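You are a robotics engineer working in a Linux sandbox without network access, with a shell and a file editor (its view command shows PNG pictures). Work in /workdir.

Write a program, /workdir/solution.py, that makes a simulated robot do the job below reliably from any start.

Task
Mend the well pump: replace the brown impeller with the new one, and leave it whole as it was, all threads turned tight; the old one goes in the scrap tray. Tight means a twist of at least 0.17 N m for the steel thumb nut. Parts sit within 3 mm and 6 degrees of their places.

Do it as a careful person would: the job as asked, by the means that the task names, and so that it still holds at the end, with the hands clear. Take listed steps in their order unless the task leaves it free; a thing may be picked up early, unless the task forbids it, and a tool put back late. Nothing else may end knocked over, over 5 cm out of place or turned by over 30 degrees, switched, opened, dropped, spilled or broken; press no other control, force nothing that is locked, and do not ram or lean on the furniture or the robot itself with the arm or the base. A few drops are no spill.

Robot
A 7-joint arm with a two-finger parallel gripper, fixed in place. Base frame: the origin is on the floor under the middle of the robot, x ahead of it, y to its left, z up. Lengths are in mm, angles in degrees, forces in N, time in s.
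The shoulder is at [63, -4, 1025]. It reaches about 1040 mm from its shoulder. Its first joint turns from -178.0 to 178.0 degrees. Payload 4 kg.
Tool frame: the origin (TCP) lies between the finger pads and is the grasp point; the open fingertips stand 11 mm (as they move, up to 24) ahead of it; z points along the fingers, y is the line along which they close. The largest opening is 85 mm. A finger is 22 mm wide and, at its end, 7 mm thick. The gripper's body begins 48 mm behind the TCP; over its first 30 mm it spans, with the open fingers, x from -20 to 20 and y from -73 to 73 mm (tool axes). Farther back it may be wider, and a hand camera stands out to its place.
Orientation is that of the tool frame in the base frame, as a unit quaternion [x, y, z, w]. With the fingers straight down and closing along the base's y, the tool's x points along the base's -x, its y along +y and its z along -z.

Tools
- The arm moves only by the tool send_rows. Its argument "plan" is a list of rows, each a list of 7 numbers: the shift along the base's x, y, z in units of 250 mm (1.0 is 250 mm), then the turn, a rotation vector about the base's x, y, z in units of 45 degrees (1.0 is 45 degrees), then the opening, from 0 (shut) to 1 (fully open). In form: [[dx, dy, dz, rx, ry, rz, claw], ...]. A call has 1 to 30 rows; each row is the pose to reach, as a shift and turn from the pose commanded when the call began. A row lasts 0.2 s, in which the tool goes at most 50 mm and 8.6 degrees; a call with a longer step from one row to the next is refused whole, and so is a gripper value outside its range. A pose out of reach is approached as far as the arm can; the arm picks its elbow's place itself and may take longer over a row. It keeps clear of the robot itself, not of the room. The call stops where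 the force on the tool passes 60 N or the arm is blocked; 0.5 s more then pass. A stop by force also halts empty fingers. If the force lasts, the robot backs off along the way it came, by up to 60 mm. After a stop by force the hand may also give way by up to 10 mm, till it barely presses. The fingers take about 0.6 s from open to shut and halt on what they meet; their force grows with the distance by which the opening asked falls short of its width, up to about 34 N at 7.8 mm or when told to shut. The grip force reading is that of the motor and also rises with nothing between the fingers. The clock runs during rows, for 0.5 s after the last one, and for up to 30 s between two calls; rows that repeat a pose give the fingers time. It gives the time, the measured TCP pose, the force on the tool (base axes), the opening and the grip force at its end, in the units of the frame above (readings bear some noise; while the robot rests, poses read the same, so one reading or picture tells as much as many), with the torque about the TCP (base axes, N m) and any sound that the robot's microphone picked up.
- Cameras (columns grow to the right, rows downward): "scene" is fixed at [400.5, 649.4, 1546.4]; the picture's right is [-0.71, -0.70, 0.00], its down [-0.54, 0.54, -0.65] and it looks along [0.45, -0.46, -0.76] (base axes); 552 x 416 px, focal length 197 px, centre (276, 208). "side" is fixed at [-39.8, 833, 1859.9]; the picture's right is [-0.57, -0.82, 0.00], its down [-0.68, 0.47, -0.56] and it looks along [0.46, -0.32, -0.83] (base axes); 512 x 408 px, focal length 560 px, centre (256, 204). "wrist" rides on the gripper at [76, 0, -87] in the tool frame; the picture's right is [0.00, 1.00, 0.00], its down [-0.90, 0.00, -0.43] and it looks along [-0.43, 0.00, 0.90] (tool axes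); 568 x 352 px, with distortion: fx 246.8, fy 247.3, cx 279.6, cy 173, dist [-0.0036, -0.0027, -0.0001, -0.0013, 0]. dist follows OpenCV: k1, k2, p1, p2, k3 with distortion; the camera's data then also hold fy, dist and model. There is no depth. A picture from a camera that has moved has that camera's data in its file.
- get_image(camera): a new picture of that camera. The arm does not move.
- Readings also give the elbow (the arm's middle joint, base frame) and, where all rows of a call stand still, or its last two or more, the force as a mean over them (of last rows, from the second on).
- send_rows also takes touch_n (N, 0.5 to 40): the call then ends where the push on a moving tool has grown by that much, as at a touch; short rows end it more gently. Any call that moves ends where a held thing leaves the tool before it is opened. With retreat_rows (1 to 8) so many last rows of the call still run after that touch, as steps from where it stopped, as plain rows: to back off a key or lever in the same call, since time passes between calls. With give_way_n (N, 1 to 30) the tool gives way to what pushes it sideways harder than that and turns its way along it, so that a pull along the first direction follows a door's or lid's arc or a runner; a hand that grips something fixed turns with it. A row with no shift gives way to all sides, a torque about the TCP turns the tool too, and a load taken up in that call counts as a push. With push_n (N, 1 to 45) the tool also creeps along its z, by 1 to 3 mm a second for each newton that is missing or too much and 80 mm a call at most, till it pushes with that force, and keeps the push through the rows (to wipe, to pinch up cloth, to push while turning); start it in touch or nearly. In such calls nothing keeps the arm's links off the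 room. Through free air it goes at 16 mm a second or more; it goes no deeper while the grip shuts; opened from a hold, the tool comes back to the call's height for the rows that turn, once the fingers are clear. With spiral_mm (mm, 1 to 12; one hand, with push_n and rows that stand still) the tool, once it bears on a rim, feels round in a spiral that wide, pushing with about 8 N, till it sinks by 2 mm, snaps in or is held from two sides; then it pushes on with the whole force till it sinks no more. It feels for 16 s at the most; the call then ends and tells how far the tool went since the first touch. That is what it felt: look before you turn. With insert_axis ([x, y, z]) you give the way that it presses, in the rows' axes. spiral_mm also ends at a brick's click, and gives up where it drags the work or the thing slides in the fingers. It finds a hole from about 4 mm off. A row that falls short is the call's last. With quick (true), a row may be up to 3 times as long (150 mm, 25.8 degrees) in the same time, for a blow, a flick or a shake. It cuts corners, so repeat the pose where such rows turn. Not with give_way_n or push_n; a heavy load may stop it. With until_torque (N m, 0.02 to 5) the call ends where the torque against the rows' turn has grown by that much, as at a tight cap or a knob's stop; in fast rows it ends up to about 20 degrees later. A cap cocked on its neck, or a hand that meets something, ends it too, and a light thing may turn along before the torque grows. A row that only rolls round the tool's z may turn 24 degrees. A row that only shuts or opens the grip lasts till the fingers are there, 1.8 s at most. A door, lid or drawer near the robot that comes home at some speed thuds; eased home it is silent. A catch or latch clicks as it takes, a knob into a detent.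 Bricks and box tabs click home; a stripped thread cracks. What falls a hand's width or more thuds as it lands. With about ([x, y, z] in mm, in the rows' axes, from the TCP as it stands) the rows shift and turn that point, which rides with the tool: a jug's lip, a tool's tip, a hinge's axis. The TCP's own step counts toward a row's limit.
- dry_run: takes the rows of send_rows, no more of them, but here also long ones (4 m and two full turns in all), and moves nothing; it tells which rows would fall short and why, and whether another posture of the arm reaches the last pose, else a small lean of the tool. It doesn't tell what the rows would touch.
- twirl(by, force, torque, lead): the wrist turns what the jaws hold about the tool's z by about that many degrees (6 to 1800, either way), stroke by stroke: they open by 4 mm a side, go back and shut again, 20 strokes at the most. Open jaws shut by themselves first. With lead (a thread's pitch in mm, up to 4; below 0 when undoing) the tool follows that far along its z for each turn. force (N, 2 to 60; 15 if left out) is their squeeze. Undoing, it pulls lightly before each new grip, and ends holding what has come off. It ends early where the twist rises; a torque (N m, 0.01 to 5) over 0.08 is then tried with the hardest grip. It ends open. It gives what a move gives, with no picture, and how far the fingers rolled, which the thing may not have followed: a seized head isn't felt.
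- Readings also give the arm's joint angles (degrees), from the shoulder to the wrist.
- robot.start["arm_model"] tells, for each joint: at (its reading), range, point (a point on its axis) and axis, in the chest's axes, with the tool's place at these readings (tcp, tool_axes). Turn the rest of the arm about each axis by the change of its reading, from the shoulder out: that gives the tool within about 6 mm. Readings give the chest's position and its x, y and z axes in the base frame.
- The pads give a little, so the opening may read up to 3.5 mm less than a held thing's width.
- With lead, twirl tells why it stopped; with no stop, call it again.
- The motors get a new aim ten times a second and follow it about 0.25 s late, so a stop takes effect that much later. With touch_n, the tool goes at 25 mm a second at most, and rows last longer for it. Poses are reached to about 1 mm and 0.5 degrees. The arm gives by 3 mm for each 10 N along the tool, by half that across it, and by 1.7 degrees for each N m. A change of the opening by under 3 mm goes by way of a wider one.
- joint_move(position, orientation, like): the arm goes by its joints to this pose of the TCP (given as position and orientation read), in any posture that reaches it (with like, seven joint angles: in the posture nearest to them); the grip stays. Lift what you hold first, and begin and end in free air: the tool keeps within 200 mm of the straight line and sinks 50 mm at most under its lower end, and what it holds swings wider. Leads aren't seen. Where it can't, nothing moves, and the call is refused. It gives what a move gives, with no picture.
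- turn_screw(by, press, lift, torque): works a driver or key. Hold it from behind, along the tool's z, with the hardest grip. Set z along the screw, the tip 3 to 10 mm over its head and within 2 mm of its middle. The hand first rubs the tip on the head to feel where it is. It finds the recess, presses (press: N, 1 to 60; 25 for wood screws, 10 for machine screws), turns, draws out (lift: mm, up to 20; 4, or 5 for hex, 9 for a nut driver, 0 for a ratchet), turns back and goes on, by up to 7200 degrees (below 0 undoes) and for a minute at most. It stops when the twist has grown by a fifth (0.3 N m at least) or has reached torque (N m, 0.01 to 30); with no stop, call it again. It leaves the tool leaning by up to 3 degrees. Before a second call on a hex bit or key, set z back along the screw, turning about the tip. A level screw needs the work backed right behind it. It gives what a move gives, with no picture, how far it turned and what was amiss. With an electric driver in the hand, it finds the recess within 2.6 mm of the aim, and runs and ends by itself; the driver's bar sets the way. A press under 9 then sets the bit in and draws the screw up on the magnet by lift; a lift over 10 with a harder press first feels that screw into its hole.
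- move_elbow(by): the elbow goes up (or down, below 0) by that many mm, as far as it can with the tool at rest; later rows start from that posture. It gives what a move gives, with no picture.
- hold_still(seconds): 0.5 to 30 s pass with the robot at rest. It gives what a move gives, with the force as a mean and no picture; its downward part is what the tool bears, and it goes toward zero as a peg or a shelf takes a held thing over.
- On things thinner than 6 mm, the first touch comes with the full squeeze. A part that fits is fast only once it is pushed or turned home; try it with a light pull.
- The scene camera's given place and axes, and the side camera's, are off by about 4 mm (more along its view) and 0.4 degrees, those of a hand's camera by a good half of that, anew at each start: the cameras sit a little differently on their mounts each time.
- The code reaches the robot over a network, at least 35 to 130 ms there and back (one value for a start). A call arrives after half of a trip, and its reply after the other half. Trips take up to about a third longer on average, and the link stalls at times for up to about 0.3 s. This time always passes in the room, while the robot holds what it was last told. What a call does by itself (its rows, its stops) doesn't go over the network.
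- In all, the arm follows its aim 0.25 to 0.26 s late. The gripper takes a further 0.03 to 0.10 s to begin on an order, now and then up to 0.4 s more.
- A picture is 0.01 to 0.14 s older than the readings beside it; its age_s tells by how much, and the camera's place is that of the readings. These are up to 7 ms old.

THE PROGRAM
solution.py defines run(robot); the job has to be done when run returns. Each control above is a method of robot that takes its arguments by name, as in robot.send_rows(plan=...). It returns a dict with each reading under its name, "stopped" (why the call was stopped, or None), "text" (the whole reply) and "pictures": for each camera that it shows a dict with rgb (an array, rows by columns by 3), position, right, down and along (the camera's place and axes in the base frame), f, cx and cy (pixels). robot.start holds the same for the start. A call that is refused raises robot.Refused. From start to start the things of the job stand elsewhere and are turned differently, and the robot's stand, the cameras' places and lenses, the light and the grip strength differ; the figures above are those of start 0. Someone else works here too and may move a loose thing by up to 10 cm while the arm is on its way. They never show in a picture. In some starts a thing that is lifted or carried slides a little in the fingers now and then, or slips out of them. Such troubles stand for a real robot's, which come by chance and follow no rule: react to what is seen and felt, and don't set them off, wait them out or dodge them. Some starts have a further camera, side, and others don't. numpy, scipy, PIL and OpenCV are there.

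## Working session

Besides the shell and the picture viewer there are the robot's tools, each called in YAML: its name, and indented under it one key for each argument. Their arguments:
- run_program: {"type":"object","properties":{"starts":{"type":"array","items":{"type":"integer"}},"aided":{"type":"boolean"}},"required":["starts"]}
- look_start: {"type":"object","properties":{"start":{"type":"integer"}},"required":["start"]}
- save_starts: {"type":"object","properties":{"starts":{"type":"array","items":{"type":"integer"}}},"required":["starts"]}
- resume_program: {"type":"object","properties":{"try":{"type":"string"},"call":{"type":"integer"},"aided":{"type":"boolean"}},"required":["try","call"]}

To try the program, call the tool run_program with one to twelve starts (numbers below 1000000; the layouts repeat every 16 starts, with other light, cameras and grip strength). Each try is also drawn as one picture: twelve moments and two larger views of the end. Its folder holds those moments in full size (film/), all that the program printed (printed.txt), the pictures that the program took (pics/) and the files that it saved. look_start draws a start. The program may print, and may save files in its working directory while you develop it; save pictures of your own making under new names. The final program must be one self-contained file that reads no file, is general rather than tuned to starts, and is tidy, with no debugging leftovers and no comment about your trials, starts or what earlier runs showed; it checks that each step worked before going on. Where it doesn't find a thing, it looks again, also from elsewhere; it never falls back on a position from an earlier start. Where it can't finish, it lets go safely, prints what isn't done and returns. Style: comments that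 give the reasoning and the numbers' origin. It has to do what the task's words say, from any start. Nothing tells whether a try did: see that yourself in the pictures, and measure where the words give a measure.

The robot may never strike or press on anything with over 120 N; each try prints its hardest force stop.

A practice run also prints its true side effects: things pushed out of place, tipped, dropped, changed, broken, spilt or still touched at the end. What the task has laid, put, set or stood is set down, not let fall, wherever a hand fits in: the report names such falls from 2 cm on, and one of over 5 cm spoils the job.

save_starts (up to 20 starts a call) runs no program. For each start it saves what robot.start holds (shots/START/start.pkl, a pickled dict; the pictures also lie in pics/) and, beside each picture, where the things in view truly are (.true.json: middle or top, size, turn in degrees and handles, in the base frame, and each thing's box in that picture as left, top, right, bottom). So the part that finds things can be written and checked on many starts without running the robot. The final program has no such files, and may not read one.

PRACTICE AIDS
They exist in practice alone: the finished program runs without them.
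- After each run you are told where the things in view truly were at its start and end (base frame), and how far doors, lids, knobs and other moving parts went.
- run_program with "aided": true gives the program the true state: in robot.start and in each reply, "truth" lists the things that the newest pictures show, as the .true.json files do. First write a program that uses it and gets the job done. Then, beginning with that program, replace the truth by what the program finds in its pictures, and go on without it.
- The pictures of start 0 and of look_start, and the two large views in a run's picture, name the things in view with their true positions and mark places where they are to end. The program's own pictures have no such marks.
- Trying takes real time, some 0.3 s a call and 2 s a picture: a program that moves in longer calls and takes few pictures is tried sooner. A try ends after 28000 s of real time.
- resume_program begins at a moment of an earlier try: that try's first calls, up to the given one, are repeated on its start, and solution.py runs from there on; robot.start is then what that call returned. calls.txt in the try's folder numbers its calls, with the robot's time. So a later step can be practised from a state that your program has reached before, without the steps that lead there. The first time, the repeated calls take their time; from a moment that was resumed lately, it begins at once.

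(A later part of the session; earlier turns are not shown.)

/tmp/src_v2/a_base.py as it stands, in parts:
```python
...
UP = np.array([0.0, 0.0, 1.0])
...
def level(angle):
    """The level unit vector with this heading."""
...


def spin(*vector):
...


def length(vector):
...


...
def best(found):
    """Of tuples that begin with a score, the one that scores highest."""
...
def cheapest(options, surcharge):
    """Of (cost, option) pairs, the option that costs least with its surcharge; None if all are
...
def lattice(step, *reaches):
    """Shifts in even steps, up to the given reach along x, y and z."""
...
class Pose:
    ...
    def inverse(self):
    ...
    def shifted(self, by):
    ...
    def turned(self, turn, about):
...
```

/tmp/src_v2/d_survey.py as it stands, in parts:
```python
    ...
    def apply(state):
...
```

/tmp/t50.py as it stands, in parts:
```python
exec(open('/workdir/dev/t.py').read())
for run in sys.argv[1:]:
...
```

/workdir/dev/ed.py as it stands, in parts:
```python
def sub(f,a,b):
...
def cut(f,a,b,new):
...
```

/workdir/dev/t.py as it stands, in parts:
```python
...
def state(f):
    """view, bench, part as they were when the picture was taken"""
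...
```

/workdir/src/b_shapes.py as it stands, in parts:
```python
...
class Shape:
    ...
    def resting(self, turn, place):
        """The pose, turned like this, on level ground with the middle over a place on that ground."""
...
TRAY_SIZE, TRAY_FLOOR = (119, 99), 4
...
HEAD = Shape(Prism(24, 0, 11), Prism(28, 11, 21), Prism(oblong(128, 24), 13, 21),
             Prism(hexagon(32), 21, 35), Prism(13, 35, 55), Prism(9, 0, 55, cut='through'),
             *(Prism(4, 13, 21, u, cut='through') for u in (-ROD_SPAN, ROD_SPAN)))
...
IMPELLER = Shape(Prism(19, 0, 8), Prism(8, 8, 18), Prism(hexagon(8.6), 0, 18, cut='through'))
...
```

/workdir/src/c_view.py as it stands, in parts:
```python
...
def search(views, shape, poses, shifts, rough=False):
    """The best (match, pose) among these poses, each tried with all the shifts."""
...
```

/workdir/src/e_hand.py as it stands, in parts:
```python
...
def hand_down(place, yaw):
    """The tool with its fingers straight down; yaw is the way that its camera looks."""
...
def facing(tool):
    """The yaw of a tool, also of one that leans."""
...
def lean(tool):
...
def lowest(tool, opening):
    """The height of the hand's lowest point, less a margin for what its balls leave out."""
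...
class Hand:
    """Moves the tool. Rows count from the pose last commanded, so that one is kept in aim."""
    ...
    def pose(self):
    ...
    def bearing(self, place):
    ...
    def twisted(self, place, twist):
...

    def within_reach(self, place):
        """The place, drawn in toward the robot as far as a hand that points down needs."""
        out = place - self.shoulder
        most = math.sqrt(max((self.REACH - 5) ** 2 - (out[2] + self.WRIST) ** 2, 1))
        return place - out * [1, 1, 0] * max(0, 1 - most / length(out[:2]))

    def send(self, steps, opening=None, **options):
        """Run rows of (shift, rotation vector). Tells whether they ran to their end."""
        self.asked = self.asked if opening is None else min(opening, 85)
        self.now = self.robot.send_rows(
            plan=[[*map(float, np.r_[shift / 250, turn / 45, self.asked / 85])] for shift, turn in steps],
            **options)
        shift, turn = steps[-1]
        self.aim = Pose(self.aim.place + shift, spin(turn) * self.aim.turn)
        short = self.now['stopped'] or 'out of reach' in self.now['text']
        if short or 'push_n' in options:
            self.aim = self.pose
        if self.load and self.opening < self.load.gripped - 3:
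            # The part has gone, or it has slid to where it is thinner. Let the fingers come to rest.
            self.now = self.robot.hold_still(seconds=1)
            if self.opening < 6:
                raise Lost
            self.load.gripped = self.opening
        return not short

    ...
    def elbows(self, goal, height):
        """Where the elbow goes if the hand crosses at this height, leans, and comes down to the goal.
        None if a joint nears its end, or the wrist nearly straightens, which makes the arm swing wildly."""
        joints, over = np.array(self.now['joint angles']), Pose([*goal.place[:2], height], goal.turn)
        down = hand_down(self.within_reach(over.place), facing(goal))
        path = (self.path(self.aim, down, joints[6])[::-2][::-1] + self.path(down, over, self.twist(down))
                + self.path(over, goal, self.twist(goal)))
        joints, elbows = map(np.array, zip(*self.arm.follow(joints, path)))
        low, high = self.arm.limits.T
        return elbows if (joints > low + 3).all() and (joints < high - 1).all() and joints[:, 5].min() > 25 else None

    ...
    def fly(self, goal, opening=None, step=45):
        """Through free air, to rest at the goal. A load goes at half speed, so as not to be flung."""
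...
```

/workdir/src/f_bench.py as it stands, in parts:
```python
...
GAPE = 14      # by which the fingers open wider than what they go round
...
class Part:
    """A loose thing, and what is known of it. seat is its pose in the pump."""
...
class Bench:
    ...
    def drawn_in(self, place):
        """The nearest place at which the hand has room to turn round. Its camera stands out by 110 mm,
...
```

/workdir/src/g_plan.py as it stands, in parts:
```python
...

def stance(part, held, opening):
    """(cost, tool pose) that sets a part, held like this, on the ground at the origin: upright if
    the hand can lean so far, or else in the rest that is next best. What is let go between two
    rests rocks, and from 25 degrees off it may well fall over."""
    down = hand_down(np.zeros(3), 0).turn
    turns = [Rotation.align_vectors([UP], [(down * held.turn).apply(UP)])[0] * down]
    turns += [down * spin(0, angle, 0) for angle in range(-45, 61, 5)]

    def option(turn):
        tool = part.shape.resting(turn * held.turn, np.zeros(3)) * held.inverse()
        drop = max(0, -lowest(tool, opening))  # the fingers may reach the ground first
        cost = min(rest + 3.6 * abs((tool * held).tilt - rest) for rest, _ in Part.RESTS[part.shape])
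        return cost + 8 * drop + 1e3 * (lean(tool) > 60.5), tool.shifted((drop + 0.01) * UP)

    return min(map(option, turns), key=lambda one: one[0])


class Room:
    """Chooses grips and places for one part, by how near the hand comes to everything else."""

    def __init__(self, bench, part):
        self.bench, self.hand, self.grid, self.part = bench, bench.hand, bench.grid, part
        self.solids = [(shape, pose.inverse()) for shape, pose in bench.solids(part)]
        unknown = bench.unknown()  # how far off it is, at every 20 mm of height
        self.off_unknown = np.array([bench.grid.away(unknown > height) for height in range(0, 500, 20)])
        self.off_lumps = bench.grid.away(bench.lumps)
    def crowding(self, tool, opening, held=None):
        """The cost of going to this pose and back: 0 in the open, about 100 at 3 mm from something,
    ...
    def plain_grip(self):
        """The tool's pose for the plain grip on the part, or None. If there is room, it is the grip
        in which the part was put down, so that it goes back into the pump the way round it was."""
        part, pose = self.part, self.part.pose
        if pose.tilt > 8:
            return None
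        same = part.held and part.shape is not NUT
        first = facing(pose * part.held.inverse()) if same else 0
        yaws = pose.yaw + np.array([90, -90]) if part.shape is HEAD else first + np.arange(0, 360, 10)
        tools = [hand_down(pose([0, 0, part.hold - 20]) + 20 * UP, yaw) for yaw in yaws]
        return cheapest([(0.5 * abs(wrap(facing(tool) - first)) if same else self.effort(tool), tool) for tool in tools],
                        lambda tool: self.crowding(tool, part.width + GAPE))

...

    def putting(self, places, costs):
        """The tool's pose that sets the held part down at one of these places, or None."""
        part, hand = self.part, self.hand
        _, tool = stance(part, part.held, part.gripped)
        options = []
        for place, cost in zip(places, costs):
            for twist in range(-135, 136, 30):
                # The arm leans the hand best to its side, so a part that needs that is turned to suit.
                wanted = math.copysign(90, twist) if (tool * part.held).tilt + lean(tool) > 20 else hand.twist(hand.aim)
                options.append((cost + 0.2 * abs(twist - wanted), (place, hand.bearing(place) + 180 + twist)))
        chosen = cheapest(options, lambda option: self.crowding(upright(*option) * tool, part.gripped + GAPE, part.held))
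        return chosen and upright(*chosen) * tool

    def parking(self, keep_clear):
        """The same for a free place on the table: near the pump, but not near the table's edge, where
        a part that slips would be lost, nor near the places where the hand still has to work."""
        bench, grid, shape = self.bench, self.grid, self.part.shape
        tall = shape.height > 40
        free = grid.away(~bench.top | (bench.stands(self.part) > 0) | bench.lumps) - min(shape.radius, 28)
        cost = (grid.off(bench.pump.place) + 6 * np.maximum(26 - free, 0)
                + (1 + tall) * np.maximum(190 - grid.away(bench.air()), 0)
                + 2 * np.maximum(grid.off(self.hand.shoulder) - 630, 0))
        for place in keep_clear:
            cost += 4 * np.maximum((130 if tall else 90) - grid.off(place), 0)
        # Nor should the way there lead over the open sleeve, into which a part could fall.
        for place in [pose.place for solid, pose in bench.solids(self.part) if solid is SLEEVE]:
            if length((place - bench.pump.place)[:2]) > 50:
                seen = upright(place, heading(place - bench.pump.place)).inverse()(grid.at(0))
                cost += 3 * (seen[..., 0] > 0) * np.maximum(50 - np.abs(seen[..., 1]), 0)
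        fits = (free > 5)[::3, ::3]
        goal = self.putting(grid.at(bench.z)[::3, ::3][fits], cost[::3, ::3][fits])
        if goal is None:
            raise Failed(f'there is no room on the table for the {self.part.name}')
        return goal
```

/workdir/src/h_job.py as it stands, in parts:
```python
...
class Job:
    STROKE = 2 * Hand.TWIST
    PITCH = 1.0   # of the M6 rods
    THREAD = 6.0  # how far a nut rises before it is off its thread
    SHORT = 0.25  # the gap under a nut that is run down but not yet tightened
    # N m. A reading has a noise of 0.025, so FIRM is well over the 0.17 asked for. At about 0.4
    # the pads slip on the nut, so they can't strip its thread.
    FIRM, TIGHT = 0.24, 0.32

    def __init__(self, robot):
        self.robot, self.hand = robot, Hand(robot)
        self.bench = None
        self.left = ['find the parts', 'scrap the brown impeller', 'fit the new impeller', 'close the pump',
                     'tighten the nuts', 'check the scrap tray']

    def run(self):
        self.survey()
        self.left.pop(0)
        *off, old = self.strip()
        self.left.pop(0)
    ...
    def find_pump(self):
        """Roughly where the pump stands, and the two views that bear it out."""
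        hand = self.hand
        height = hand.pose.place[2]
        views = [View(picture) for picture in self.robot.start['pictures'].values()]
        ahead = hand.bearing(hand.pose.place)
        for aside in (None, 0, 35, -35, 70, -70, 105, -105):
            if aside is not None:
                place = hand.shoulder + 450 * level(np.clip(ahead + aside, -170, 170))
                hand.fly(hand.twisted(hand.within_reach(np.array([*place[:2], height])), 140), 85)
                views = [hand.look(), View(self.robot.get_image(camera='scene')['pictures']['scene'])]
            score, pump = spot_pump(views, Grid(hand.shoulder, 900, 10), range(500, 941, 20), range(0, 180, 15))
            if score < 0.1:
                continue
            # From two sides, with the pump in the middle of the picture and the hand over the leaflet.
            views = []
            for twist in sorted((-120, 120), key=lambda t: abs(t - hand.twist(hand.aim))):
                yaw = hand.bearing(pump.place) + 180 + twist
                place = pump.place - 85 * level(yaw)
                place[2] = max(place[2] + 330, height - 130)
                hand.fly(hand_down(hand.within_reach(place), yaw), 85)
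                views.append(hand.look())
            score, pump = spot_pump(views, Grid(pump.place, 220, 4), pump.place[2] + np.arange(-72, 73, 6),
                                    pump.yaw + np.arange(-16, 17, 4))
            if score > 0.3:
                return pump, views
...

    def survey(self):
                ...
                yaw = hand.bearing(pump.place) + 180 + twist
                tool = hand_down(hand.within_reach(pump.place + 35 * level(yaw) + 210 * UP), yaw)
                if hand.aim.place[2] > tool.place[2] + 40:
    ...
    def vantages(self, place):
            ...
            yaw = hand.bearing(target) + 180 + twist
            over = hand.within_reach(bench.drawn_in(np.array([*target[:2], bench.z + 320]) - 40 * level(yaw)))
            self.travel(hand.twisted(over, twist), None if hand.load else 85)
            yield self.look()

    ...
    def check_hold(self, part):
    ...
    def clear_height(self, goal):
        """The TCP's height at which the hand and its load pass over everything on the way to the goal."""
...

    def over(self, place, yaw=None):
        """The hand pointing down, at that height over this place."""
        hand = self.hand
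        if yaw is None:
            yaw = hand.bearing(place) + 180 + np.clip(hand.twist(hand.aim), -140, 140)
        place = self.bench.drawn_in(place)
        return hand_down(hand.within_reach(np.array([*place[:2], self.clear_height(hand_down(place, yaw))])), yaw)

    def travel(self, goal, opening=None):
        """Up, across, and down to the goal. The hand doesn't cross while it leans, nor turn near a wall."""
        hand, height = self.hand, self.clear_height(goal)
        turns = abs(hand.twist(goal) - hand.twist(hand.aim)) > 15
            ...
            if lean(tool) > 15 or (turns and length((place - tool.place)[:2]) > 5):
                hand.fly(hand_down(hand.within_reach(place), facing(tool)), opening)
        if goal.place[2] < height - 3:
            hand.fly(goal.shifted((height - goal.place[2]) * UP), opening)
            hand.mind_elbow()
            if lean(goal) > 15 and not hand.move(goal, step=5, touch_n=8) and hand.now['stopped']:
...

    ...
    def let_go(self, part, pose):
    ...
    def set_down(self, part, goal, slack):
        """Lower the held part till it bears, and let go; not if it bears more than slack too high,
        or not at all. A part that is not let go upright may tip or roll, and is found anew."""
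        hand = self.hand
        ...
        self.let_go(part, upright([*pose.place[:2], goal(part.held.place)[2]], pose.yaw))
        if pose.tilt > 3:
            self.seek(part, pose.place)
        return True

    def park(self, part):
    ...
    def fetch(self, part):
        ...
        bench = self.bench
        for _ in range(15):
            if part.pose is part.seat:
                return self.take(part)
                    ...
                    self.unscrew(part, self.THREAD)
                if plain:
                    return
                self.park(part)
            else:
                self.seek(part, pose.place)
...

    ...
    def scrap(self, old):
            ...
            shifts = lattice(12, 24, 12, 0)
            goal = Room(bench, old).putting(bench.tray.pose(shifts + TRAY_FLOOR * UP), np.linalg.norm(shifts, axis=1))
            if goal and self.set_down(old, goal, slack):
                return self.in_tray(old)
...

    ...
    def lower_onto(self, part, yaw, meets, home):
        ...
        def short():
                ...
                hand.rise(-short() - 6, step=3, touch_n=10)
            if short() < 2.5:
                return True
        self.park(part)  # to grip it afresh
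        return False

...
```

```bash
cd /workdir && python - <<'E'
import glob,re
L=[]
for d in glob.glob('runs/02[1]_*')+glob.glob('runs/015_*')+glob.glob('runs/018_*'):
    T=open(d+'/log.txt').read().split('\n')
    for i,l in enumerate(T):
        if 'in_hand (new impeller)' in l:
            y=float(re.search(r'yaw ([-\d.]+)',l)[1]); o=[float(m[1]) for x in T[i-4:i] for m in [re.search(r' op ([\d.]+)',x)] if m][-1]
            o2=[float(m[1]) for x in T[i:i+9] if 'lower_onto' in x for m in [re.search(r' op ([\d.]+)',x)] if m][-1]
            L.append((round(abs((y-30+30)%60-30)),o,o2)); break
print(sorted(L))
E
grep -h "grip>fingers" -A1 runs/021_*/log.txt | grep -B1 "grip (impeller)" | grep -o "op [0-9.]*" | sort | uniq -c
```

```text
[(2, 13.7, 13.7), (2, 13.9, 13.5), (2, 14.3, 14.3), (4, 14.1, 14.1), (6, 13.9, 13.9), (6, 14.0, 13.5), (6, 14.0, 13.7), (10, 15.0, 15.0), (12, 15.1, 15.1), (12, 15.3, 15.3), (12, 15.4, 15.4), (14, 15.3, 15.3), (14, 15.8, 15.8), (16, 15.4, 13.4), (16, 15.5, 15.5), (16, 15.5, 15.5), (16, 15.5, 15.5), (18, 15.2, 15.2), (20, 15.6, 15.6), (20, 15.8, 15.8), (20, 15.9, 15.9), (22, 15.5, 15.5), (22, 15.8, 15.8), (22, 15.8, 15.8), (28, 15.8, 15.8), (28, 15.9, 15.9), (30, 16.0, 16.0)]
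      3 op 13.4
      3 op 13.5
      1 op 13.6
      1 op 13.7
      1 op 13.9
      1 op 14.0
      1 op 14.1
      1 op 14.3
```

```bash
cd /workdir && cat > /tmp/e12.py <<'E'
exec(open('/workdir/dev/ed.py').read())
cut('e_hand.py','    def within_reach(self, place):','    def send(self','''    def within_reach(self, tool):
        """The pose, drawn in toward the robot as far as the arm's length needs."""
        out = tool([0, 0, -self.WRIST]) - self.shoulder
        most = math.sqrt(max((self.REACH - 5) ** 2 - out[2] ** 2, 1))
        return tool.shifted(-out * [1, 1, 0] * max(0, 1 - most / length(out[:2])))

''')
sub('e_hand.py','''        down = hand_down(self.within_reach(over.place), facing(goal))
''','''        down, over = map(self.within_reach, (hand_down(over.place, facing(goal)), over))
''')
sub('h_job.py',"hand.fly(hand.twisted(hand.within_reach(np.array([*place[:2], height])), 140), 85)","hand.fly(hand.within_reach(hand.twisted(np.array([*place[:2], height]), 140)), 85)")
sub('h_job.py',"hand.fly(hand_down(hand.within_reach(place), yaw), 85)","hand.fly(hand.within_reach(hand_down(place, yaw)), 85)")
sub('h_job.py',"tool = hand_down(hand.within_reach(pump.place + 35 * level(yaw) + 210 * UP), yaw)","tool = hand.within_reach(hand_down(pump.place + 35 * level(yaw) + 210 * UP, yaw))")
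sub('h_job.py','''            over = hand.within_reach(bench.drawn_in(np.array([*target[:2], bench.z + 320]) - 40 * level(yaw)))
            self.travel(hand.twisted(over, twist), None if hand.load else 85)
''','''            over = bench.drawn_in(np.array([*target[:2], bench.z + 320]) - 40 * level(yaw))
            self.travel(hand.within_reach(hand.twisted(over, twist)), None if hand.load else 85)
''')
cut('h_job.py','    def over(self, place, yaw=None):','    def travel','''    def over(self, place, yaw=None):
        """The hand at that height over this place, or, if that is too far off, pointing at it."""
        hand = self.hand
        if yaw is None:
            yaw = hand.bearing(place) + 180 + np.clip(hand.twist(hand.aim), -140, 140)
        place = self.bench.drawn_in(place)
        tool = hand.within_reach(hand_down([*place[:2], self.clear_height(hand_down(place, yaw))], yaw))
        wrist = tool([0, 0, -Hand.WRIST])
        return tool.turned(Rotation.align_vectors([place - wrist], [-UP])[0], wrist)

''')
sub('h_job.py',"hand.fly(hand_down(hand.within_reach(place), facing(tool)), opening)","hand.fly(hand.within_reach(hand_down(place, facing(tool))), opening)")
sub('h_job.py',"            hand.fly(goal.shifted((height - goal.place[2]) * UP), opening)\n","            hand.fly(hand.within_reach(goal.shifted((height - goal.place[2]) * UP)), opening)\n")
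sub('h_job.py',"        if pose.tilt > 3:\n","        if pose.tilt > 12:\n")
sub('h_job.py',"A part that is not let go upright may tip or roll","A part that is let go aslant may tip or roll")
sub('h_job.py','''            goal = Room(bench, old).putting(bench.tray.pose(shifts + TRAY_FLOOR * UP), np.linalg.norm(shifts, axis=1))
''','''            places = bench.tray.pose(shifts + TRAY_FLOOR * UP)
            goal = Room(bench, old).putting(places, np.linalg.norm(shifts, axis=1), leans=range(0, 36, 4))
''')
cut('g_plan.py','def stance(part, held, opening):','class Room:','''def grounded(part, held, opening, turn):
    """The tool's pose, turned like this, that brings the held part down at the origin; and how far
    the part has yet to drop if the fingers reach the ground first."""
    tool = part.shape.resting(turn * held.turn, np.zeros(3)) * held.inverse()
    drop = max(0, -lowest(tool, opening))
    return tool.shifted((drop + 0.01) * UP), drop


def stance(part, held, opening):
    """(cost, tool pose) that sets a part, held like this, on the ground at the origin: upright if
    the hand can lean so far, or else in the rest that is next best. What is let go between two
    rests rocks, and from 25 degrees off it may well fall over."""
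    down = hand_down(np.zeros(3), 0).turn
    turns = [Rotation.align_vectors([UP], [(down * held.turn).apply(UP)])[0] * down]
    turns += [down * spin(0, angle, 0) for angle in range(-45, 61, 5)]

    def option(turn):
        tool, drop = grounded(part, held, opening, turn)
        cost = min(rest + 3.6 * abs((tool * held).tilt - rest) for rest, _ in Part.RESTS[part.shape])
        return cost + 8 * drop + 1e3 * (lean(tool) > 60.5), tool

    return min(map(option, turns), key=lambda one: one[0])


''')
cut('g_plan.py','    def putting(self, places, costs):','    def parking','''    def putting(self, places, costs, leans=(0,)):
        """The tool's pose that sets the held part down at one of these places, or None.
        By leaning outward, the hand reaches farther."""
        part, hand = self.part, self.hand
        _, tool = stance(part, part.held, part.gripped)
        # The arm leans the hand best to its side, so a part that needs that is turned to suit.
        sideways, now = (tool * part.held).tilt + lean(tool) > 20, hand.twist(hand.aim)
        options = [(cost + 5 * out + 0.2 * abs(abs(twist) - 90 if sideways else twist - now), (place, twist, out))
                   for place, cost in zip(places, costs) for twist in range(-135, 136, 30) for out in leans]

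        def goal(place, twist, out):
            turn = spin(hand.bearing(place) * UP) * spin(0, -out, 0) * spin((180 + twist) * UP) * tool.turn
            return grounded(part, part.held, part.gripped, turn)[0].shifted(place)

        chosen = cheapest(options, lambda option: self.crowding(goal(*option), part.gripped + GAPE, part.held))
        return chosen and goal(*chosen)

''')
sub('g_plan.py','''        yaws = pose.yaw + np.array([90, -90]) if part.shape is HEAD else first + np.arange(0, 360, 10)
''','''        flats = {HEAD: 180, IMPELLER: 60}.get(part.shape)
        yaws = pose.yaw + 90 + np.arange(0, 360, flats) if flats else first + np.arange(0, 360, 10)
''')
sub('h_job.py','''                if plain:
                    return
                self.park(part)
''','''                if not plain:
                    self.park(part)
                elif part.shape is IMPELLER and self.hand.opening > self.FLATS and attempt < 8:
                    self.check_hold(part)  # which shows the way round it is
                    self.let_go(part, self.hand.pose * part.held)
                else:
                    return
''')
sub('h_job.py','''        for _ in range(15):
            if part.pose is part.seat:''','''        for attempt in range(15):
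            if part.pose is part.seat:''')
sub('h_job.py','''    FIRM, TIGHT = 0.24, 0.32
''','''    FIRM, TIGHT = 0.24, 0.32
    # An impeller's hub reads 14 mm between the pads in line with the flats of its bore, and 15 to 16
    # otherwise. Pads that are off the flats keep twisting it, which can jam it on the shaft.
    FLATS = 14.6
''')
sub('h_job.py','''            if short() < 2.5:
                return True
''','''            # What is well on the shaft and sticks is held askew by the fingers; let go, it slides home.
            if short() < 2.5 or (part.shape is IMPELLER and short() < meets - home - 8):
                return True
''')
E
python /tmp/e12.py; grep -n within_reach src/*.py | cut -c1-60 | wc -l; cat > /tmp/t63.py <<'E'
exec(open('/workdir/dev/t.py').read())
v,B,part=state('runs/021_start43/018_check_hold_impeller.pkl'); H=B.hand; t0=B.tray.pose
J=Job.__new__(Job); J.hand,J.bench=H,B
for d in (-60,0,50,100):
    B.tray.pose=t0.shifted(d*level(H.bearing(t0.place))); R=Room(B,part); shifts=lattice(12,24,12,0); t=time.time()
    g=R.putting(B.tray.pose(shifts+TRAY_FLOOR*UP),np.linalg.norm(shifts,axis=1),range(0,36,4))
    o=J.over(B.tray.pose.place)
    print(d,g and (B.tray.pose.inverse()((g*part.held).place),round(lean(g)),round(H.twist(g)),round(R.crowding(g,part.gripped+GAPE,part.held))),round(time.time()-t,1),o.place,round(lean(o)))
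E
python /tmp/t63.py; python /tmp/t50.py 021_start35 021_start39
```

```text
9
-60 (array([0.  , 0.  , 4.01]), 0, 135, 66) 1.7 [320.36 637.08 917.03] 0
0 (array([ 0.23, -1.23,  6.65]), 8, 15, 45) 0.8 [334.56 671.84 918.98] 6
50 (array([ 0.46, -2.44,  9.24]), 16, 14, 42) 1.0 [345.67 699.04 923.74] 12
100 None 1.0 [ 338.86  682.37 1058.96] 18
021_start35 . . . . . 018tray . . . . . . . . . . . .
021_start39 . . . . . 018tray . . . . . . . . . . . . . .
```

```bash
cd /workdir && ./build.sh && wc -l src/*.py solution.py && cat dev/ev.sh dev/lg.sh build.sh
```

```text
1967 solution.py
   113 src/a_base.py
   122 src/b_shapes.py
   243 src/c_view.py
    41 src/d_survey.py
   222 src/e_hand.py
   335 src/f_bench.py
   161 src/g_plan.py
   596 src/h_job.py
   133 src/z_dev.py
  1967 solution.py
  3933 total
#!/bin/sh
# ev.sh run [pattern]: the eventful lines of a log
awk '/^#/{n=$1} /^  (==|!!)|thud|left the|Traceback|Error/{print n, $0}' /workdir/runs/$1/log.txt | grep -vE "${2:-pulls_free|spot_pump|calibrate|genexpr|parking|in_hand|True|touch|check .*(confirm|refit)}" | sed 's/  */ /g; s/array//; s/\.[0-9][0-9]* *\]/]/g' | cut -c1-${3:-150}
#!/bin/sh
# lg.sh run from to : compact log between call numbers
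awk -v a=$2 -v b=$3 '/^#/{n=substr($1,2)+0} n>=a&&n<=b' /workdir/runs/$1/log.txt | sed "s/stopped in row/STOP/; s/: the force on the tool changed by as much as was asked/ touch/; s/: the torque grew by the amount asked/ torque/; s/{'touch_n': \([0-9]*\)}/tn\1/; s/{'until_torque': \([0-9.]*\)}/ut\1/; s/>move / /; s/>fly / /; s/, /,/g; s/  *$//" | cut -c1-${4:-170}
#!/bin/sh
# build.sh [final | drop | tumble]
cd /workdir
if [ "$1" = final ]; then cat src/[a-y]_*.py > solution.py; else cat src/[a-z]_*.py > solution.py; echo "_MODE = '$1'; _P = ${2:-0.6}" >> solution.py; fi
python -c "import ast;ast.parse(open('solution.py').read())" && wc -l solution.py
```

```bash
cd /workdir && cat src/a_base.py src/b_shapes.py src/c_view.py src/d_survey.py
```

```text
"""Mend the well pump: strip it down to the brown impeller, scrap that, fit the new one, build it up.

Lengths are in mm, angles in degrees, forces in N. The hand camera does all the measuring: it is
calibrated on the pump itself, and parts are then found by fitting their outlines to its pictures.
"""
import itertools
import math

import cv2
import numpy as np
from scipy import ndimage
from scipy.optimize import least_squares
from scipy.spatial.transform import Rotation

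UP = np.array([0.0, 0.0, 1.0])


class Failed(Exception):
    """The job can't go on."""


class Lost(Exception):
    """The part that is being worked on has left the fingers, or is not where it was put."""


def wrap(angle, period=360):
    return (angle + period / 2) % period - period / 2


def heading(vector):
    return math.degrees(math.atan2(vector[1], vector[0]))


def level(angle):
    """The level unit vector with this heading."""
    return np.array([math.cos(math.radians(angle)), math.sin(math.radians(angle)), 0.0])


def spin(*vector):
    return Rotation.from_rotvec(np.ravel(vector), degrees=True)


def length(vector):
    return float(np.linalg.norm(vector))


def between(a, b):
    """The angle between two vectors."""
    return math.degrees(math.atan2(length(np.cross(a, b)), np.dot(a, b)))


def best(found):
    """Of tuples that begin with a score, the one that scores highest."""
    return max(found, key=lambda one: one[0], default=(0.0, None))


def cheapest(options, surcharge):
    """Of (cost, option) pairs, the option that costs least with its surcharge; None if all are
    endless. The surcharge takes time to work out, so hopeless options are spared it."""
    least, chosen = math.inf, None
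    for cost, option in sorted(options, key=lambda one: one[0]):
        if cost >= least:
            break
        cost += surcharge(option)
        if cost < least:
            least, chosen = cost, option
    return chosen


def lattice(step, *reaches):
    """Shifts in even steps, up to the given reach along x, y and z."""
    lines = [np.arange(-int(reach / step), int(reach / step) + 1) * step for reach in reaches]
    return np.array(list(itertools.product(*lines)), float)


class Pose:
    """A place and a turn; called with points in its own axes, it gives them in the outer ones."""

    def __init__(self, place, turn=Rotation.identity()):
        self.place, self.turn = np.array(place, float), turn

    def __call__(self, points):
        return np.asarray(points, float) @ self.turn.as_matrix().T + self.place

    def __mul__(self, inner):
        return Pose(self(inner.place), self.turn * inner.turn)

    def inverse(self):
        return Pose(-self.turn.inv().apply(self.place), self.turn.inv())

    def shifted(self, by):
        return Pose(self.place + by, self.turn)

    def turned(self, turn, about):
        return Pose(about, turn) * self.shifted(-about)

    @property
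    def axis(self):
        return self.turn.apply(UP)

    @property
    def yaw(self):
        return heading(self.turn.apply([1, 0, 0]))

    @property
    def tilt(self):
        return between(self.axis, UP)


def upright(place, yaw=0.0):
    return Pose(place, spin(yaw * UP))


# ---------------------------------------------------------------- the shapes of the things

class Prism:
    """An upright prism; its section is a circle (given by a radius) or a convex polygon.
    One that is cut out is open at its 'top', at its 'bottom', or right 'through'."""

    def __init__(self, section, low, high, u=0.0, cut=None):
        self.round = np.isscalar(section)
        self.section = section if self.round else np.array(section, float)
        self.low, self.high, self.middle, self.cut = low, high, np.array([u, 0.0]), cut

    def distance(self, points):
        """How far outside the points are (below 0: inside); exact near the faces."""
        flat = points[..., :2] - self.middle
        if self.round:
            side = np.hypot(flat[..., 0], flat[..., 1]) - self.section
        else:
            run = np.roll(self.section, -1, 0) - self.section
            out = run[:, ::-1] * [1, -1] / np.linalg.norm(run, axis=1)[:, None]
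            side = (flat @ out.T - (out * self.section).sum(1)).max(-1)
        low = -math.inf if self.cut in ('bottom', 'through') else self.low
        high = math.inf if self.cut in ('top', 'through') else self.high
        return np.maximum(side, np.maximum(low - points[..., 2], points[..., 2] - high))

    def edges(self, eye, gap):
        """Short strokes (start, end) along both rims and the upright edges, as seen from eye."""
        if self.round:
            steps = max(16, int(2 * math.pi * self.section / gap))
            angles = np.linspace(0, 2 * math.pi, steps + 1)
            rim = self.section * np.c_[np.cos(angles), np.sin(angles)]
            to_eye = eye[:2] - self.middle
            aside = math.degrees(math.acos(min(1, self.section / (length(to_eye) + 1e-9))))
            posts = [self.section * level(heading(to_eye) + s * aside)[:2] for s in (-1, 1) if aside]
        else:
            posts = self.section
            rim = np.vstack([np.linspace(a, b, max(4, int(length(b - a) / gap)), endpoint=False)
                             for a, b in zip(posts, np.roll(posts, -1, 0))] + [posts[:1]])
        lines = [np.c_[rim + self.middle, np.full(len(rim), z)] for z in (self.low, self.high)]
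        steps = max(2, int((self.high - self.low) / gap / 2))
        lines += [np.linspace([*(p + self.middle), self.low], [*(p + self.middle), self.high], steps)
                  for p in posts]
        return np.vstack([line[:-1] for line in lines]), np.vstack([line[1:] for line in lines])


def hexagon(across_flats):
    """Two of its flats face along x."""
    return [across_flats / math.sqrt(3) * level(30 + 60 * k)[:2] for k in range(6)]


def oblong(long, wide):
    return np.array([[1, -1], [1, 1], [-1, 1], [-1, -1]]) * [long / 2, wide / 2]


class Shape:
    """Prisms put together or cut out. The origin is the middle of the underside."""

    def __init__(self, *prisms):
        self.prisms = prisms
        self.height = max(p.high for p in prisms if not p.cut)
        self.radius = max(p.section if p.round else length(p.section[0]) for p in prisms)
        line = np.arange(-self.radius, self.radius + 1, 2.5)
        points = np.stack(np.meshgrid(line, line, np.arange(self.height, 0, -3)), -1).reshape(-1, 3)
        self.cloud = points[np.abs(self.distance(points) + 1) < 1.6]  # points all over its skin
        self.rims = np.vstack([p.edges(1e3 * UP, 6)[0] for p in prisms if not p.cut])
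        self.middle = self.height / 2 * UP

    def distance(self, points):
        solid = np.min([p.distance(points) for p in self.prisms if not p.cut], 0)
        return np.max([solid] + [-p.distance(points) for p in self.prisms if p.cut], 0)

    def resting(self, turn, place):
        """The pose, turned like this, on level ground with the middle over a place on that ground."""
        return Pose(place - [*turn.apply(self.middle)[:2], turn.apply(self.rims)[:, 2].min()], turn)

    def outline(self, eye):
        """Points on the edges that show from eye (in the shape's axes), and the edges' ways."""
        gap = 1.2 + self.radius / 25
        starts, ends = (np.vstack(x) for x in zip(*(p.edges(eye, gap) for p in self.prisms)))
        points, ways = (starts + ends) / 2, ends - starts
        ways /= np.linalg.norm(ways, axis=1)[:, None]
        sight = (eye - points) / np.linalg.norm(eye - points, axis=1)[:, None]
        shows, ray = np.ones(len(points), bool), points + sight
        for _ in range(16):  # toward the eye, each step as long as there is surely air
            air = self.distance(ray)
            shows &= air > -0.3
            ray += sight * np.maximum(air, 1.8)[:, None]
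        # A true edge has both matter and air next to it.
        around = self.distance(points[:, None] + 0.6 * (np.indices((2, 2, 2)).reshape(3, 8).T * 2 - 1))
        shows &= (around.min(1) < 0) & (around.max(1) > 0)
        return points[shows], ways[shows]


# The sizes are those of this type of pump, measured in close pictures and between the fingers.
ROD_SPAN = 52       # of each tie rod from the pump's axis
ROD_TOP = 143.5     # this and the next heights are over the table
SHAFT_TOP = 120
NUT_SEAT, HEAD_SEAT, SLEEVE_SEAT, DIFFUSER_SEAT, IMPELLER_SEAT = 132, 111, 44, 56, 57
STAGE, STAGES = 18, 3
PLATE = (170, 90, 10)
TRAY_SIZE, TRAY_FLOOR = (119, 99), 4

TRAY = Shape(Prism(oblong(*TRAY_SIZE), 0, 28), Prism(oblong(114, 94), TRAY_FLOOR, 28, cut='top'))
BASE = Shape(Prism(oblong(*PLATE[:2]), 0, PLATE[2]), Prism(30, 0, DIFFUSER_SEAT), Prism(4.6, 0, SHAFT_TOP),
             Prism(oblong(128, 24), 0, 20), *(Prism(3, 0, ROD_TOP, u) for u in (-ROD_SPAN, ROD_SPAN)))
SCREW = Shape(Prism(4.3, 0, 2.4))
SCREWS = [(u, v, PLATE[2]) for u in (-72, 72) for v in (-32, 32)]
NUT = Shape(Prism(7, 0, 4), Prism(11.3, 4, 15), Prism(3.2, 0, 15, cut='through'))
SPOUT = Shape(Prism(13, 0, 1), Prism(9, 0, 1, cut='through'))
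HEAD = Shape(Prism(24, 0, 11), Prism(28, 11, 21), Prism(oblong(128, 24), 13, 21),
             Prism(hexagon(32), 21, 35), Prism(13, 35, 55), Prism(9, 0, 55, cut='through'),
             *(Prism(4, 13, 21, u, cut='through') for u in (-ROD_SPAN, ROD_SPAN)))
SLEEVE = Shape(Prism(26.6, 0, 77.8), Prism(24.3, 0, 77.8, cut='through'))
DIFFUSER = Shape(Prism(22.7, 0, 17.8), Prism(8.6, 0, 17.8, cut='through'), Prism(21, 0, 14.8, cut='bottom'))
IMPELLER = Shape(Prism(19, 0, 8), Prism(8, 8, 18), Prism(hexagon(8.6), 0, 18, cut='through'))
HUB = Shape(Prism(8, 0, 10), Prism(hexagon(8.6), 0, 10, cut='through'))


def fingertip(opening):
    """How far the fingertips stand ahead of the TCP; they swing on 57 mm links."""
    return float(np.interp(opening, [0, 24, 38, 54, 70, 85], [24, 24, 22.6, 20, 16, 10.6]))


# ---------------------------------------------------------------- pictures

def pick(image, pixels):
    """The image's values at these (column, row) places, interpolated; 0 outside of it."""
    flat = pixels.reshape(-1, 2).astype(np.float32)
    flat = np.vstack([flat, np.zeros((512 - len(flat) % 512, 2), np.float32)]).reshape(-1, 512, 2)
    values = cv2.remap(image, flat, None, cv2.INTER_LINEAR).reshape(-1, *image.shape[2:])
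    return values[:pixels[..., 0].size].reshape(pixels.shape[:-1] + image.shape[2:])


def ramp(value, low, high):
    return np.clip((value - low) / (high - low), 0, 1)


class View:
    """One picture with its camera. mount is the camera's error: a shift and a turn in its axes."""

    FAIR_EDGE = 0.03  # slope of the log brightness per pixel; the grain gives about 0.005

    def __init__(self, picture, mount=np.zeros(6), tool=None, opening=85.0):
        axes = np.array([picture['right'], picture['down'], picture['along']], float).T
        self.told = Pose(picture['position'], Rotation.from_matrix(axes))
        self.focal = np.array([picture['f'], picture.get('fy', picture['f'])])
        self.centre = np.array([picture['cx'], picture['cy']])
        self.lens = picture.get('dist', np.zeros(5))
        self.tool, self.opening = tool, opening
        self.remount(mount)
        # Most of any picture is grey table and wall, which gives the camera's colour cast.
        rgb = np.asarray(picture['rgb'], np.float32)[..., :3]
        grey = rgb[(np.ptp(rgb, axis=2) < 0.3 * rgb.max(2)) & (rgb.min(2) > 70)]
        cast = np.median(grey / grey.mean(1, keepdims=True), 0) if len(grey) > 500 else np.ones(3)
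        self.rgb, self.glare = (rgb / cast).astype(np.float32), ramp(rgb[..., :2].min(2), 205, 225)
        logs = cv2.GaussianBlur(np.log(self.rgb + 25), (0, 0), 0.6)
        gx, gy = (cv2.Scharr(logs, -1, *order) / 32 for order in ((1, 0), (0, 1)))
        self.slopes = np.dstack([(gx * gx).mean(2), (gx * gy).mean(2), (gy * gy).mean(2)])
        self.rough_slopes = cv2.GaussianBlur(self.slopes, (0, 0), 1.5)  # edges that count 2 or 3 pixels off
        self.nearness = np.zeros(rgb.shape[:2], np.float32)

    def remount(self, mount):
        self.camera = self.told * Pose(mount[:3], spin(mount[3:]))

    def pixels(self, points):
        seen = (np.asarray(points, float) - self.camera.place) @ self.camera.turn.as_matrix()
        x, y = (np.clip(seen[..., k] / np.maximum(seen[..., 2], 1), -2, 2) for k in (0, 1))
        k1, k2, p1, p2, k3 = self.lens
        r = x * x + y * y
        gain = 1 + r * (k1 + r * (k2 + r * k3))
        bent = np.stack([x * gain + 2 * p1 * x * y + p2 * (r + 2 * x * x),
                         y * gain + 2 * p2 * x * y + p1 * (r + 2 * y * y)], -1)
        return bent * self.focal + self.centre

    def within(self, pixels):
        return ((pixels > 3) & (pixels < np.array(self.rgb.shape[1::-1]) - 4)).all(-1)

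    def cover(self, points):
        """Take note of things that stand in the picture, given as points on their skins."""
        pixels = self.pixels(points)
        inside = self.within(pixels)
        columns, rows = np.rint(pixels[inside]).astype(int).T
        self.nearness[:] = 0
        np.maximum.at(self.nearness, (rows, columns),
                      1 / np.linalg.norm(points[inside] - self.camera.place, axis=1))
        self.nearness = cv2.dilate(self.nearness, np.ones((7, 7), np.uint8))

    def shows(self, points):
        """Which points are in the picture, and not behind those things or the robot's own hand."""
        pixels = self.pixels(points)
        distance = np.linalg.norm(points - self.camera.place, axis=-1)
        clear = self.within(pixels) & (pick(self.nearness, pixels) * (distance - 8) < 1)
        if self.tool is None:
            return clear
        half, tip = self.opening / 2, fingertip(self.opening)
        boxes = [([-22, -45, -90], [22, 45, -43])]  # the palm
        for side in (-1, 1):  # each pad and its links, a little over their size
            for x, near, far, low in ((12.5, half - 0.3, half + 10, tip + 1.5),
                                      (16, half + 2, half + 21, tip - 20),
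                                      (21, min(half, 5), 75, tip - 40)):
                boxes.append(([-x, min(side * near, side * far), -60],
                              [x, max(side * near, side * far), low]))
        into = self.tool.inverse()
        eye = into(self.camera.place)
        sight = into(points) - eye + 1e-9
        for corners in boxes:
            a, b = ((np.array(corner) - eye) / sight for corner in corners)
            enter, leave = np.minimum(a, b).max(-1), np.maximum(a, b).min(-1)
            clear &= (enter > leave) | (enter > 1) | (leave < 0)
        return clear

    def tint(self, name):
        """How well each pixel has one of the job's colours, from 0 to 1."""
        r, g, b = np.moveaxis(self.rgb / (self.rgb.sum(2, keepdims=True) + 30), 2, 0)
        green = (g - b) / (np.abs(r - b) + 0.01)  # 0 for red, 1 for yellow
        return {'blue': lambda: ramp(b - r, 0.08, 0.16) * ramp(g - r, 0.03, 0.07),
                'red': lambda: ramp(r - g, 0.07, 0.13) * ramp(green, 0.25, 0.15),
                'brown': lambda: ramp(r - b, 0.1, 0.2) * ramp(green, 0.15, 0.25) * ramp(green, 0.6, 0.5),
                'brass': lambda: ramp(r - b, 0.1, 0.2) * ramp(green, 0.45, 0.55)}[name]().astype(np.float32)

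    def bare(self, seeds):
        """The pixels of bare table: the smooth patches of one hue that hold many of the seeds."""
        logs = cv2.GaussianBlur(np.log(self.rgb + 25), (0, 0), 1.2)
        slope = np.hypot(*(np.abs(cv2.Scharr(logs, -1, *order)).mean(2) / 32 for order in ((1, 0), (0, 1))))
        hue = cv2.GaussianBlur(logs[..., ::2] - logs[..., 1:2], (0, 0), 2)
        smooth = slope < 0.014  # soft shadows stay under this
        columns, rows = self.pixels(seeds[self.shows(seeds)]).astype(int).T
        rows, columns = rows[smooth[rows, columns]], columns[smooth[rows, columns]]
        if len(rows) < 20:
            return np.zeros(smooth.shape, np.float32)
        smooth &= np.linalg.norm(hue - np.median(hue[rows, columns], 0), axis=2) < 0.045
        patches, count = ndimage.label(ndimage.binary_opening(smooth, iterations=2))
        votes = np.bincount(patches[rows, columns], minlength=count + 1)
        votes[0] = 0
        return (votes > 0.2 * votes.max())[patches].astype(np.float32)

    def edge(self, pixels, normals, rough=False):
        """The picture's slope across an edge that is thought to be here, and along it."""
        xx, xy, yy = np.moveaxis(pick(self.rough_slopes if rough else self.slopes, pixels), -1, 0)
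        across = xx * normals[..., 0] ** 2 + 2 * xy * normals.prod(-1) + yy * normals[..., 1] ** 2
        return np.sqrt(np.maximum(across, 0)), np.sqrt(np.maximum(xx + yy - across, 0))

    def outline(self, shape, pose):
        """The shape's edge points as it would stand at pose, and their normals in the picture."""
        points, ways = shape.outline(pose.inverse()(self.camera.place))
        points, ways = pose(points), pose.turn.apply(ways)
        ways = self.pixels(points + ways) - self.pixels(points)
        return points, ways[:, ::-1] * [1, -1] / (np.linalg.norm(ways, axis=1)[:, None] + 1e-9)

    def match(self, shape, pose, shifts, rough=False):
        """For each shift of the pose: how much of the shape's outline is there, from 0 to 1."""
        points, normals = self.outline(shape, pose)
        shown = np.flatnonzero(self.shows(points))
        if len(shown) < 8:
            return np.zeros(len(shifts))
        used = shown[::max(1, len(shown) // 50)] if rough else shown
        across, along = self.edge(self.pixels(points[used] + shifts[:, None]), normals[used], rough)
        sharp = np.maximum(across - 1.5 * along, 0)
        # What is mostly hidden can't score well.
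        return (sharp / (sharp + self.FAIR_EDGE)).mean(1) * min(1, len(shown) / (0.6 * len(points)))

    def pulls(self, shape, posed, amounts, window):
        """For the outline's points at posed(amounts): how far off the nearest edge is, how well
        that is seen, and how the six amounts move them toward it (all in pixels)."""
        points, normals = self.outline(shape, posed(amounts))
        shown = self.shows(points)
        points, normals, offsets = points[shown], normals[shown], np.arange(-24, 25) / 4
        pixels = self.pixels(points)
        across, along = self.edge(pixels[:, None] + normals[:, None] * offsets[:, None], normals[:, None])
        across = ndimage.gaussian_filter1d(across, 1.6, axis=1)
        peaks = np.maximum(across - along, 0) * (across == ndimage.maximum_filter1d(across, 5, 1))
        peaks[:, np.abs(offsets) >= max(3, 1.2 * window)] = 0
        peaks = peaks / (peaks + self.FAIR_EDGE) * np.exp(-(offsets / window) ** 2 / 2)
        own = posed(amounts).inverse()(points)
        effect = np.stack([((self.pixels(posed(amounts + 0.01 * e)(own)) - pixels) * normals).sum(1)
                           for e in np.eye(6)], 1) / 0.01
        return offsets[peaks.argmax(1)], peaks.max(1), effect


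def match(views, shape, pose):
    return search(views, shape, [pose], np.zeros((1, 3)))[0]


def search(views, shape, poses, shifts, rough=False):
    """The best (match, pose) among these poses, each tried with all the shifts."""
    scores = np.mean([[view.match(shape, pose, shifts, rough) for pose in poses] for view in views], 0)
    which, where = np.unravel_index(scores.argmax(), scores.shape)
    return scores.max(), poses[which].shifted(shifts[where])


def fit(views, shape, pose, spread, axes=Rotation.identity(), rough=False):
    """Draw the outline onto the nearest edges. spread tells how far off the pose may be:
    three shifts and three turns (about the shape's middle) in the given axes."""
    def posed(amounts):
        shift, turn = (axes.apply(x) for x in np.reshape(amounts * spread, (2, 3)))
        return pose.turned(spin(turn), pose(shape.middle)).shifted(shift)

    amounts = np.zeros(6)
    for window in (5, 3.5) * rough + (2.5, 1.8, 1.3, 1.3):
        gaps, trust, effect = map(np.concatenate, zip(*(view.pulls(shape, posed, amounts, window) for view in views)))
        change = np.zeros(6)
        for _ in range(6):
            # Neighbouring points err alike, so each counts as good to only a pixel.
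            weighted = effect.T * trust / (1 + ((gaps - effect @ change) / (window / 3)) ** 2)
            change = np.linalg.solve(weighted @ effect + np.eye(6), weighted @ gaps - amounts)
        amounts += change
    return posed(amounts)


class Grid:
    """Square cells on a level plane, round a middle."""

    def __init__(self, middle, reach, cell):
        self.cell, self.corner = cell, np.array(middle[:2]) - reach
        self.x, self.y = np.indices((int(2 * reach / cell) + 1,) * 2) * cell + self.corner[:, None, None]

    def at(self, z):
        return np.dstack([self.x, self.y, np.full(self.x.shape, float(z))])

    def place(self, index, z):
        return np.array([self.x.flat[index], self.y.flat[index], z])

    def cells(self, points):
        """The rows and columns of the cells under these points."""
        index = np.rint((points[..., :2] - self.corner) / self.cell).astype(int)
        return tuple(np.moveaxis(np.clip(index, 0, len(self.x) - 1), -1, 0))

    def away(self, mask):
        """Each cell's distance from the nearest one in the mask."""
        return ndimage.distance_transform_edt(~mask) * self.cell if mask.any() else np.full(mask.shape, 1e3)

    def off(self, place):
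        return np.hypot(self.x - place[0], self.y - place[1])

    def outside(self, pose, long, wide):
        """Each cell's distance from an oblong at this pose (below 0: inside)."""
        over = np.abs(pose.inverse()(self.at(pose.place[2]))[..., :2]) - [long / 2, wide / 2]
        return np.linalg.norm(np.maximum(over, 0), axis=2) + np.minimum(over.max(2), 0)

    def stamp(self, yaw, long, wide, rim=0):
        """A filter for the mean over an oblong, or with rim (up to 16) over a band that runs round it."""
        small = Grid([0, 0], self.cell * math.ceil((math.hypot(long, wide) / 2 + 32) / self.cell), self.cell)
        gap = small.outside(upright([0, 0, 0], yaw), long, wide)
        weights = np.abs(gap - rim) <= rim / 2 if rim else ramp(gap, self.cell / 2, -self.cell / 2)
        return (weights / weights.sum()).astype(np.float32)


def spot_pump(views, grid, heights, yaws):
    """The best (score, pose) for a blue plate with a brass bar high over it. The leaflet's
    drawings have both colours too, but not at both heights."""
    tints = [(view.tint('blue'), view.tint('brass')) for view in views]
    found = []
    stamps = [(grid.stamp(yaw, *PLATE[:2]), grid.stamp(yaw, *PLATE[:2], rim=16), grid.stamp(yaw, 90, 30))
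              for yaw in yaws]
    for z in heights:
        planes = [(pick(blue, view.pixels(grid.at(z + PLATE[2]))),
                   pick(brass, view.pixels(grid.at(z + NUT_SEAT))))
                  for view, (blue, brass) in zip(views, tints)]
        for yaw, (plate, band, bar) in zip(yaws, stamps):
            score = np.mean([np.sqrt(np.maximum(cv2.filter2D(blue, -1, plate) - cv2.filter2D(blue, -1, band), 0)
                                     * np.maximum(cv2.filter2D(brass, -1, bar), 0))
                             for blue, brass in planes], 0)
            found.append((score.max(), upright(grid.place(score.argmax(), z), yaw)))
    return best(found)


def calibrate(views, pump):
    """Find the hand camera's mounting error and the pump's pose together, from the round marks
    that several views share. Gives (mount, pose, the marks' miss in pixels)."""
    screws = [(SCREW, np.array(place, float)) for place in SCREWS]
    tops = [(NUT, np.array([u, 0.0, NUT_SEAT])) for u in (-ROD_SPAN, ROD_SPAN)]
    tops.append((SPOUT, np.array([0.0, 0.0, HEAD_SEAT + HEAD.height - SPOUT.height])))
    body = np.vstack([HEAD.cloud + HEAD_SEAT * UP, SLEEVE.cloud + SLEEVE_SEAT * UP]
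                     + [NUT.cloud + place for _, place in tops[:2]])
    state = np.r_[np.zeros(6), pump.place, pump.yaw]
    spread = np.array([2.5] * 3 + [0.3] * 3)  # how far such a camera is said to be off

    def apply(state):
        for view in views:
            view.remount(state[:6])
        return upright(state[6:9], state[9])

    def misses(state):
        pose = apply(state)
        return np.ravel([view.pixels(pose(mark)) - pixel for view, mark, pixel in sightings])

    # The screws stand alone on the blue, so they can be told from far off; the rest follows.
    for marks, reach in ((screws, 12), (screws + tops, 4), (screws + tops, 1)):
        pump, sightings = apply(state), []
        for view in views:
            view.cover(pump(body))
            for shape, place in marks:
                score, pose = search([view], shape, [pump * Pose(place)], lattice(0.7, reach, reach, 0))
                if score > 0.45:
                    top = shape.height * UP
                    pose = fit([view], shape, pose, [1, 1, 0, 0, 0, 0])
                    sightings.append((view, place + top, view.pixels(pose(top))))
        if len(sightings) < 6:
            return np.zeros(6), pump, math.inf
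        for scale in (3, 1, 0.3):
            state = least_squares(lambda s: np.r_[misses(s), 0.3 * s[:6] / spread], state,
                                  loss='cauchy', f_scale=scale).x
    miss = np.linalg.norm(misses(state).reshape(-1, 2), axis=1)
    # Of the marks in all views, a dozen must agree.
    return state[:6], apply(state), np.sort(miss)[11] if len(miss) > 11 else math.inf
```

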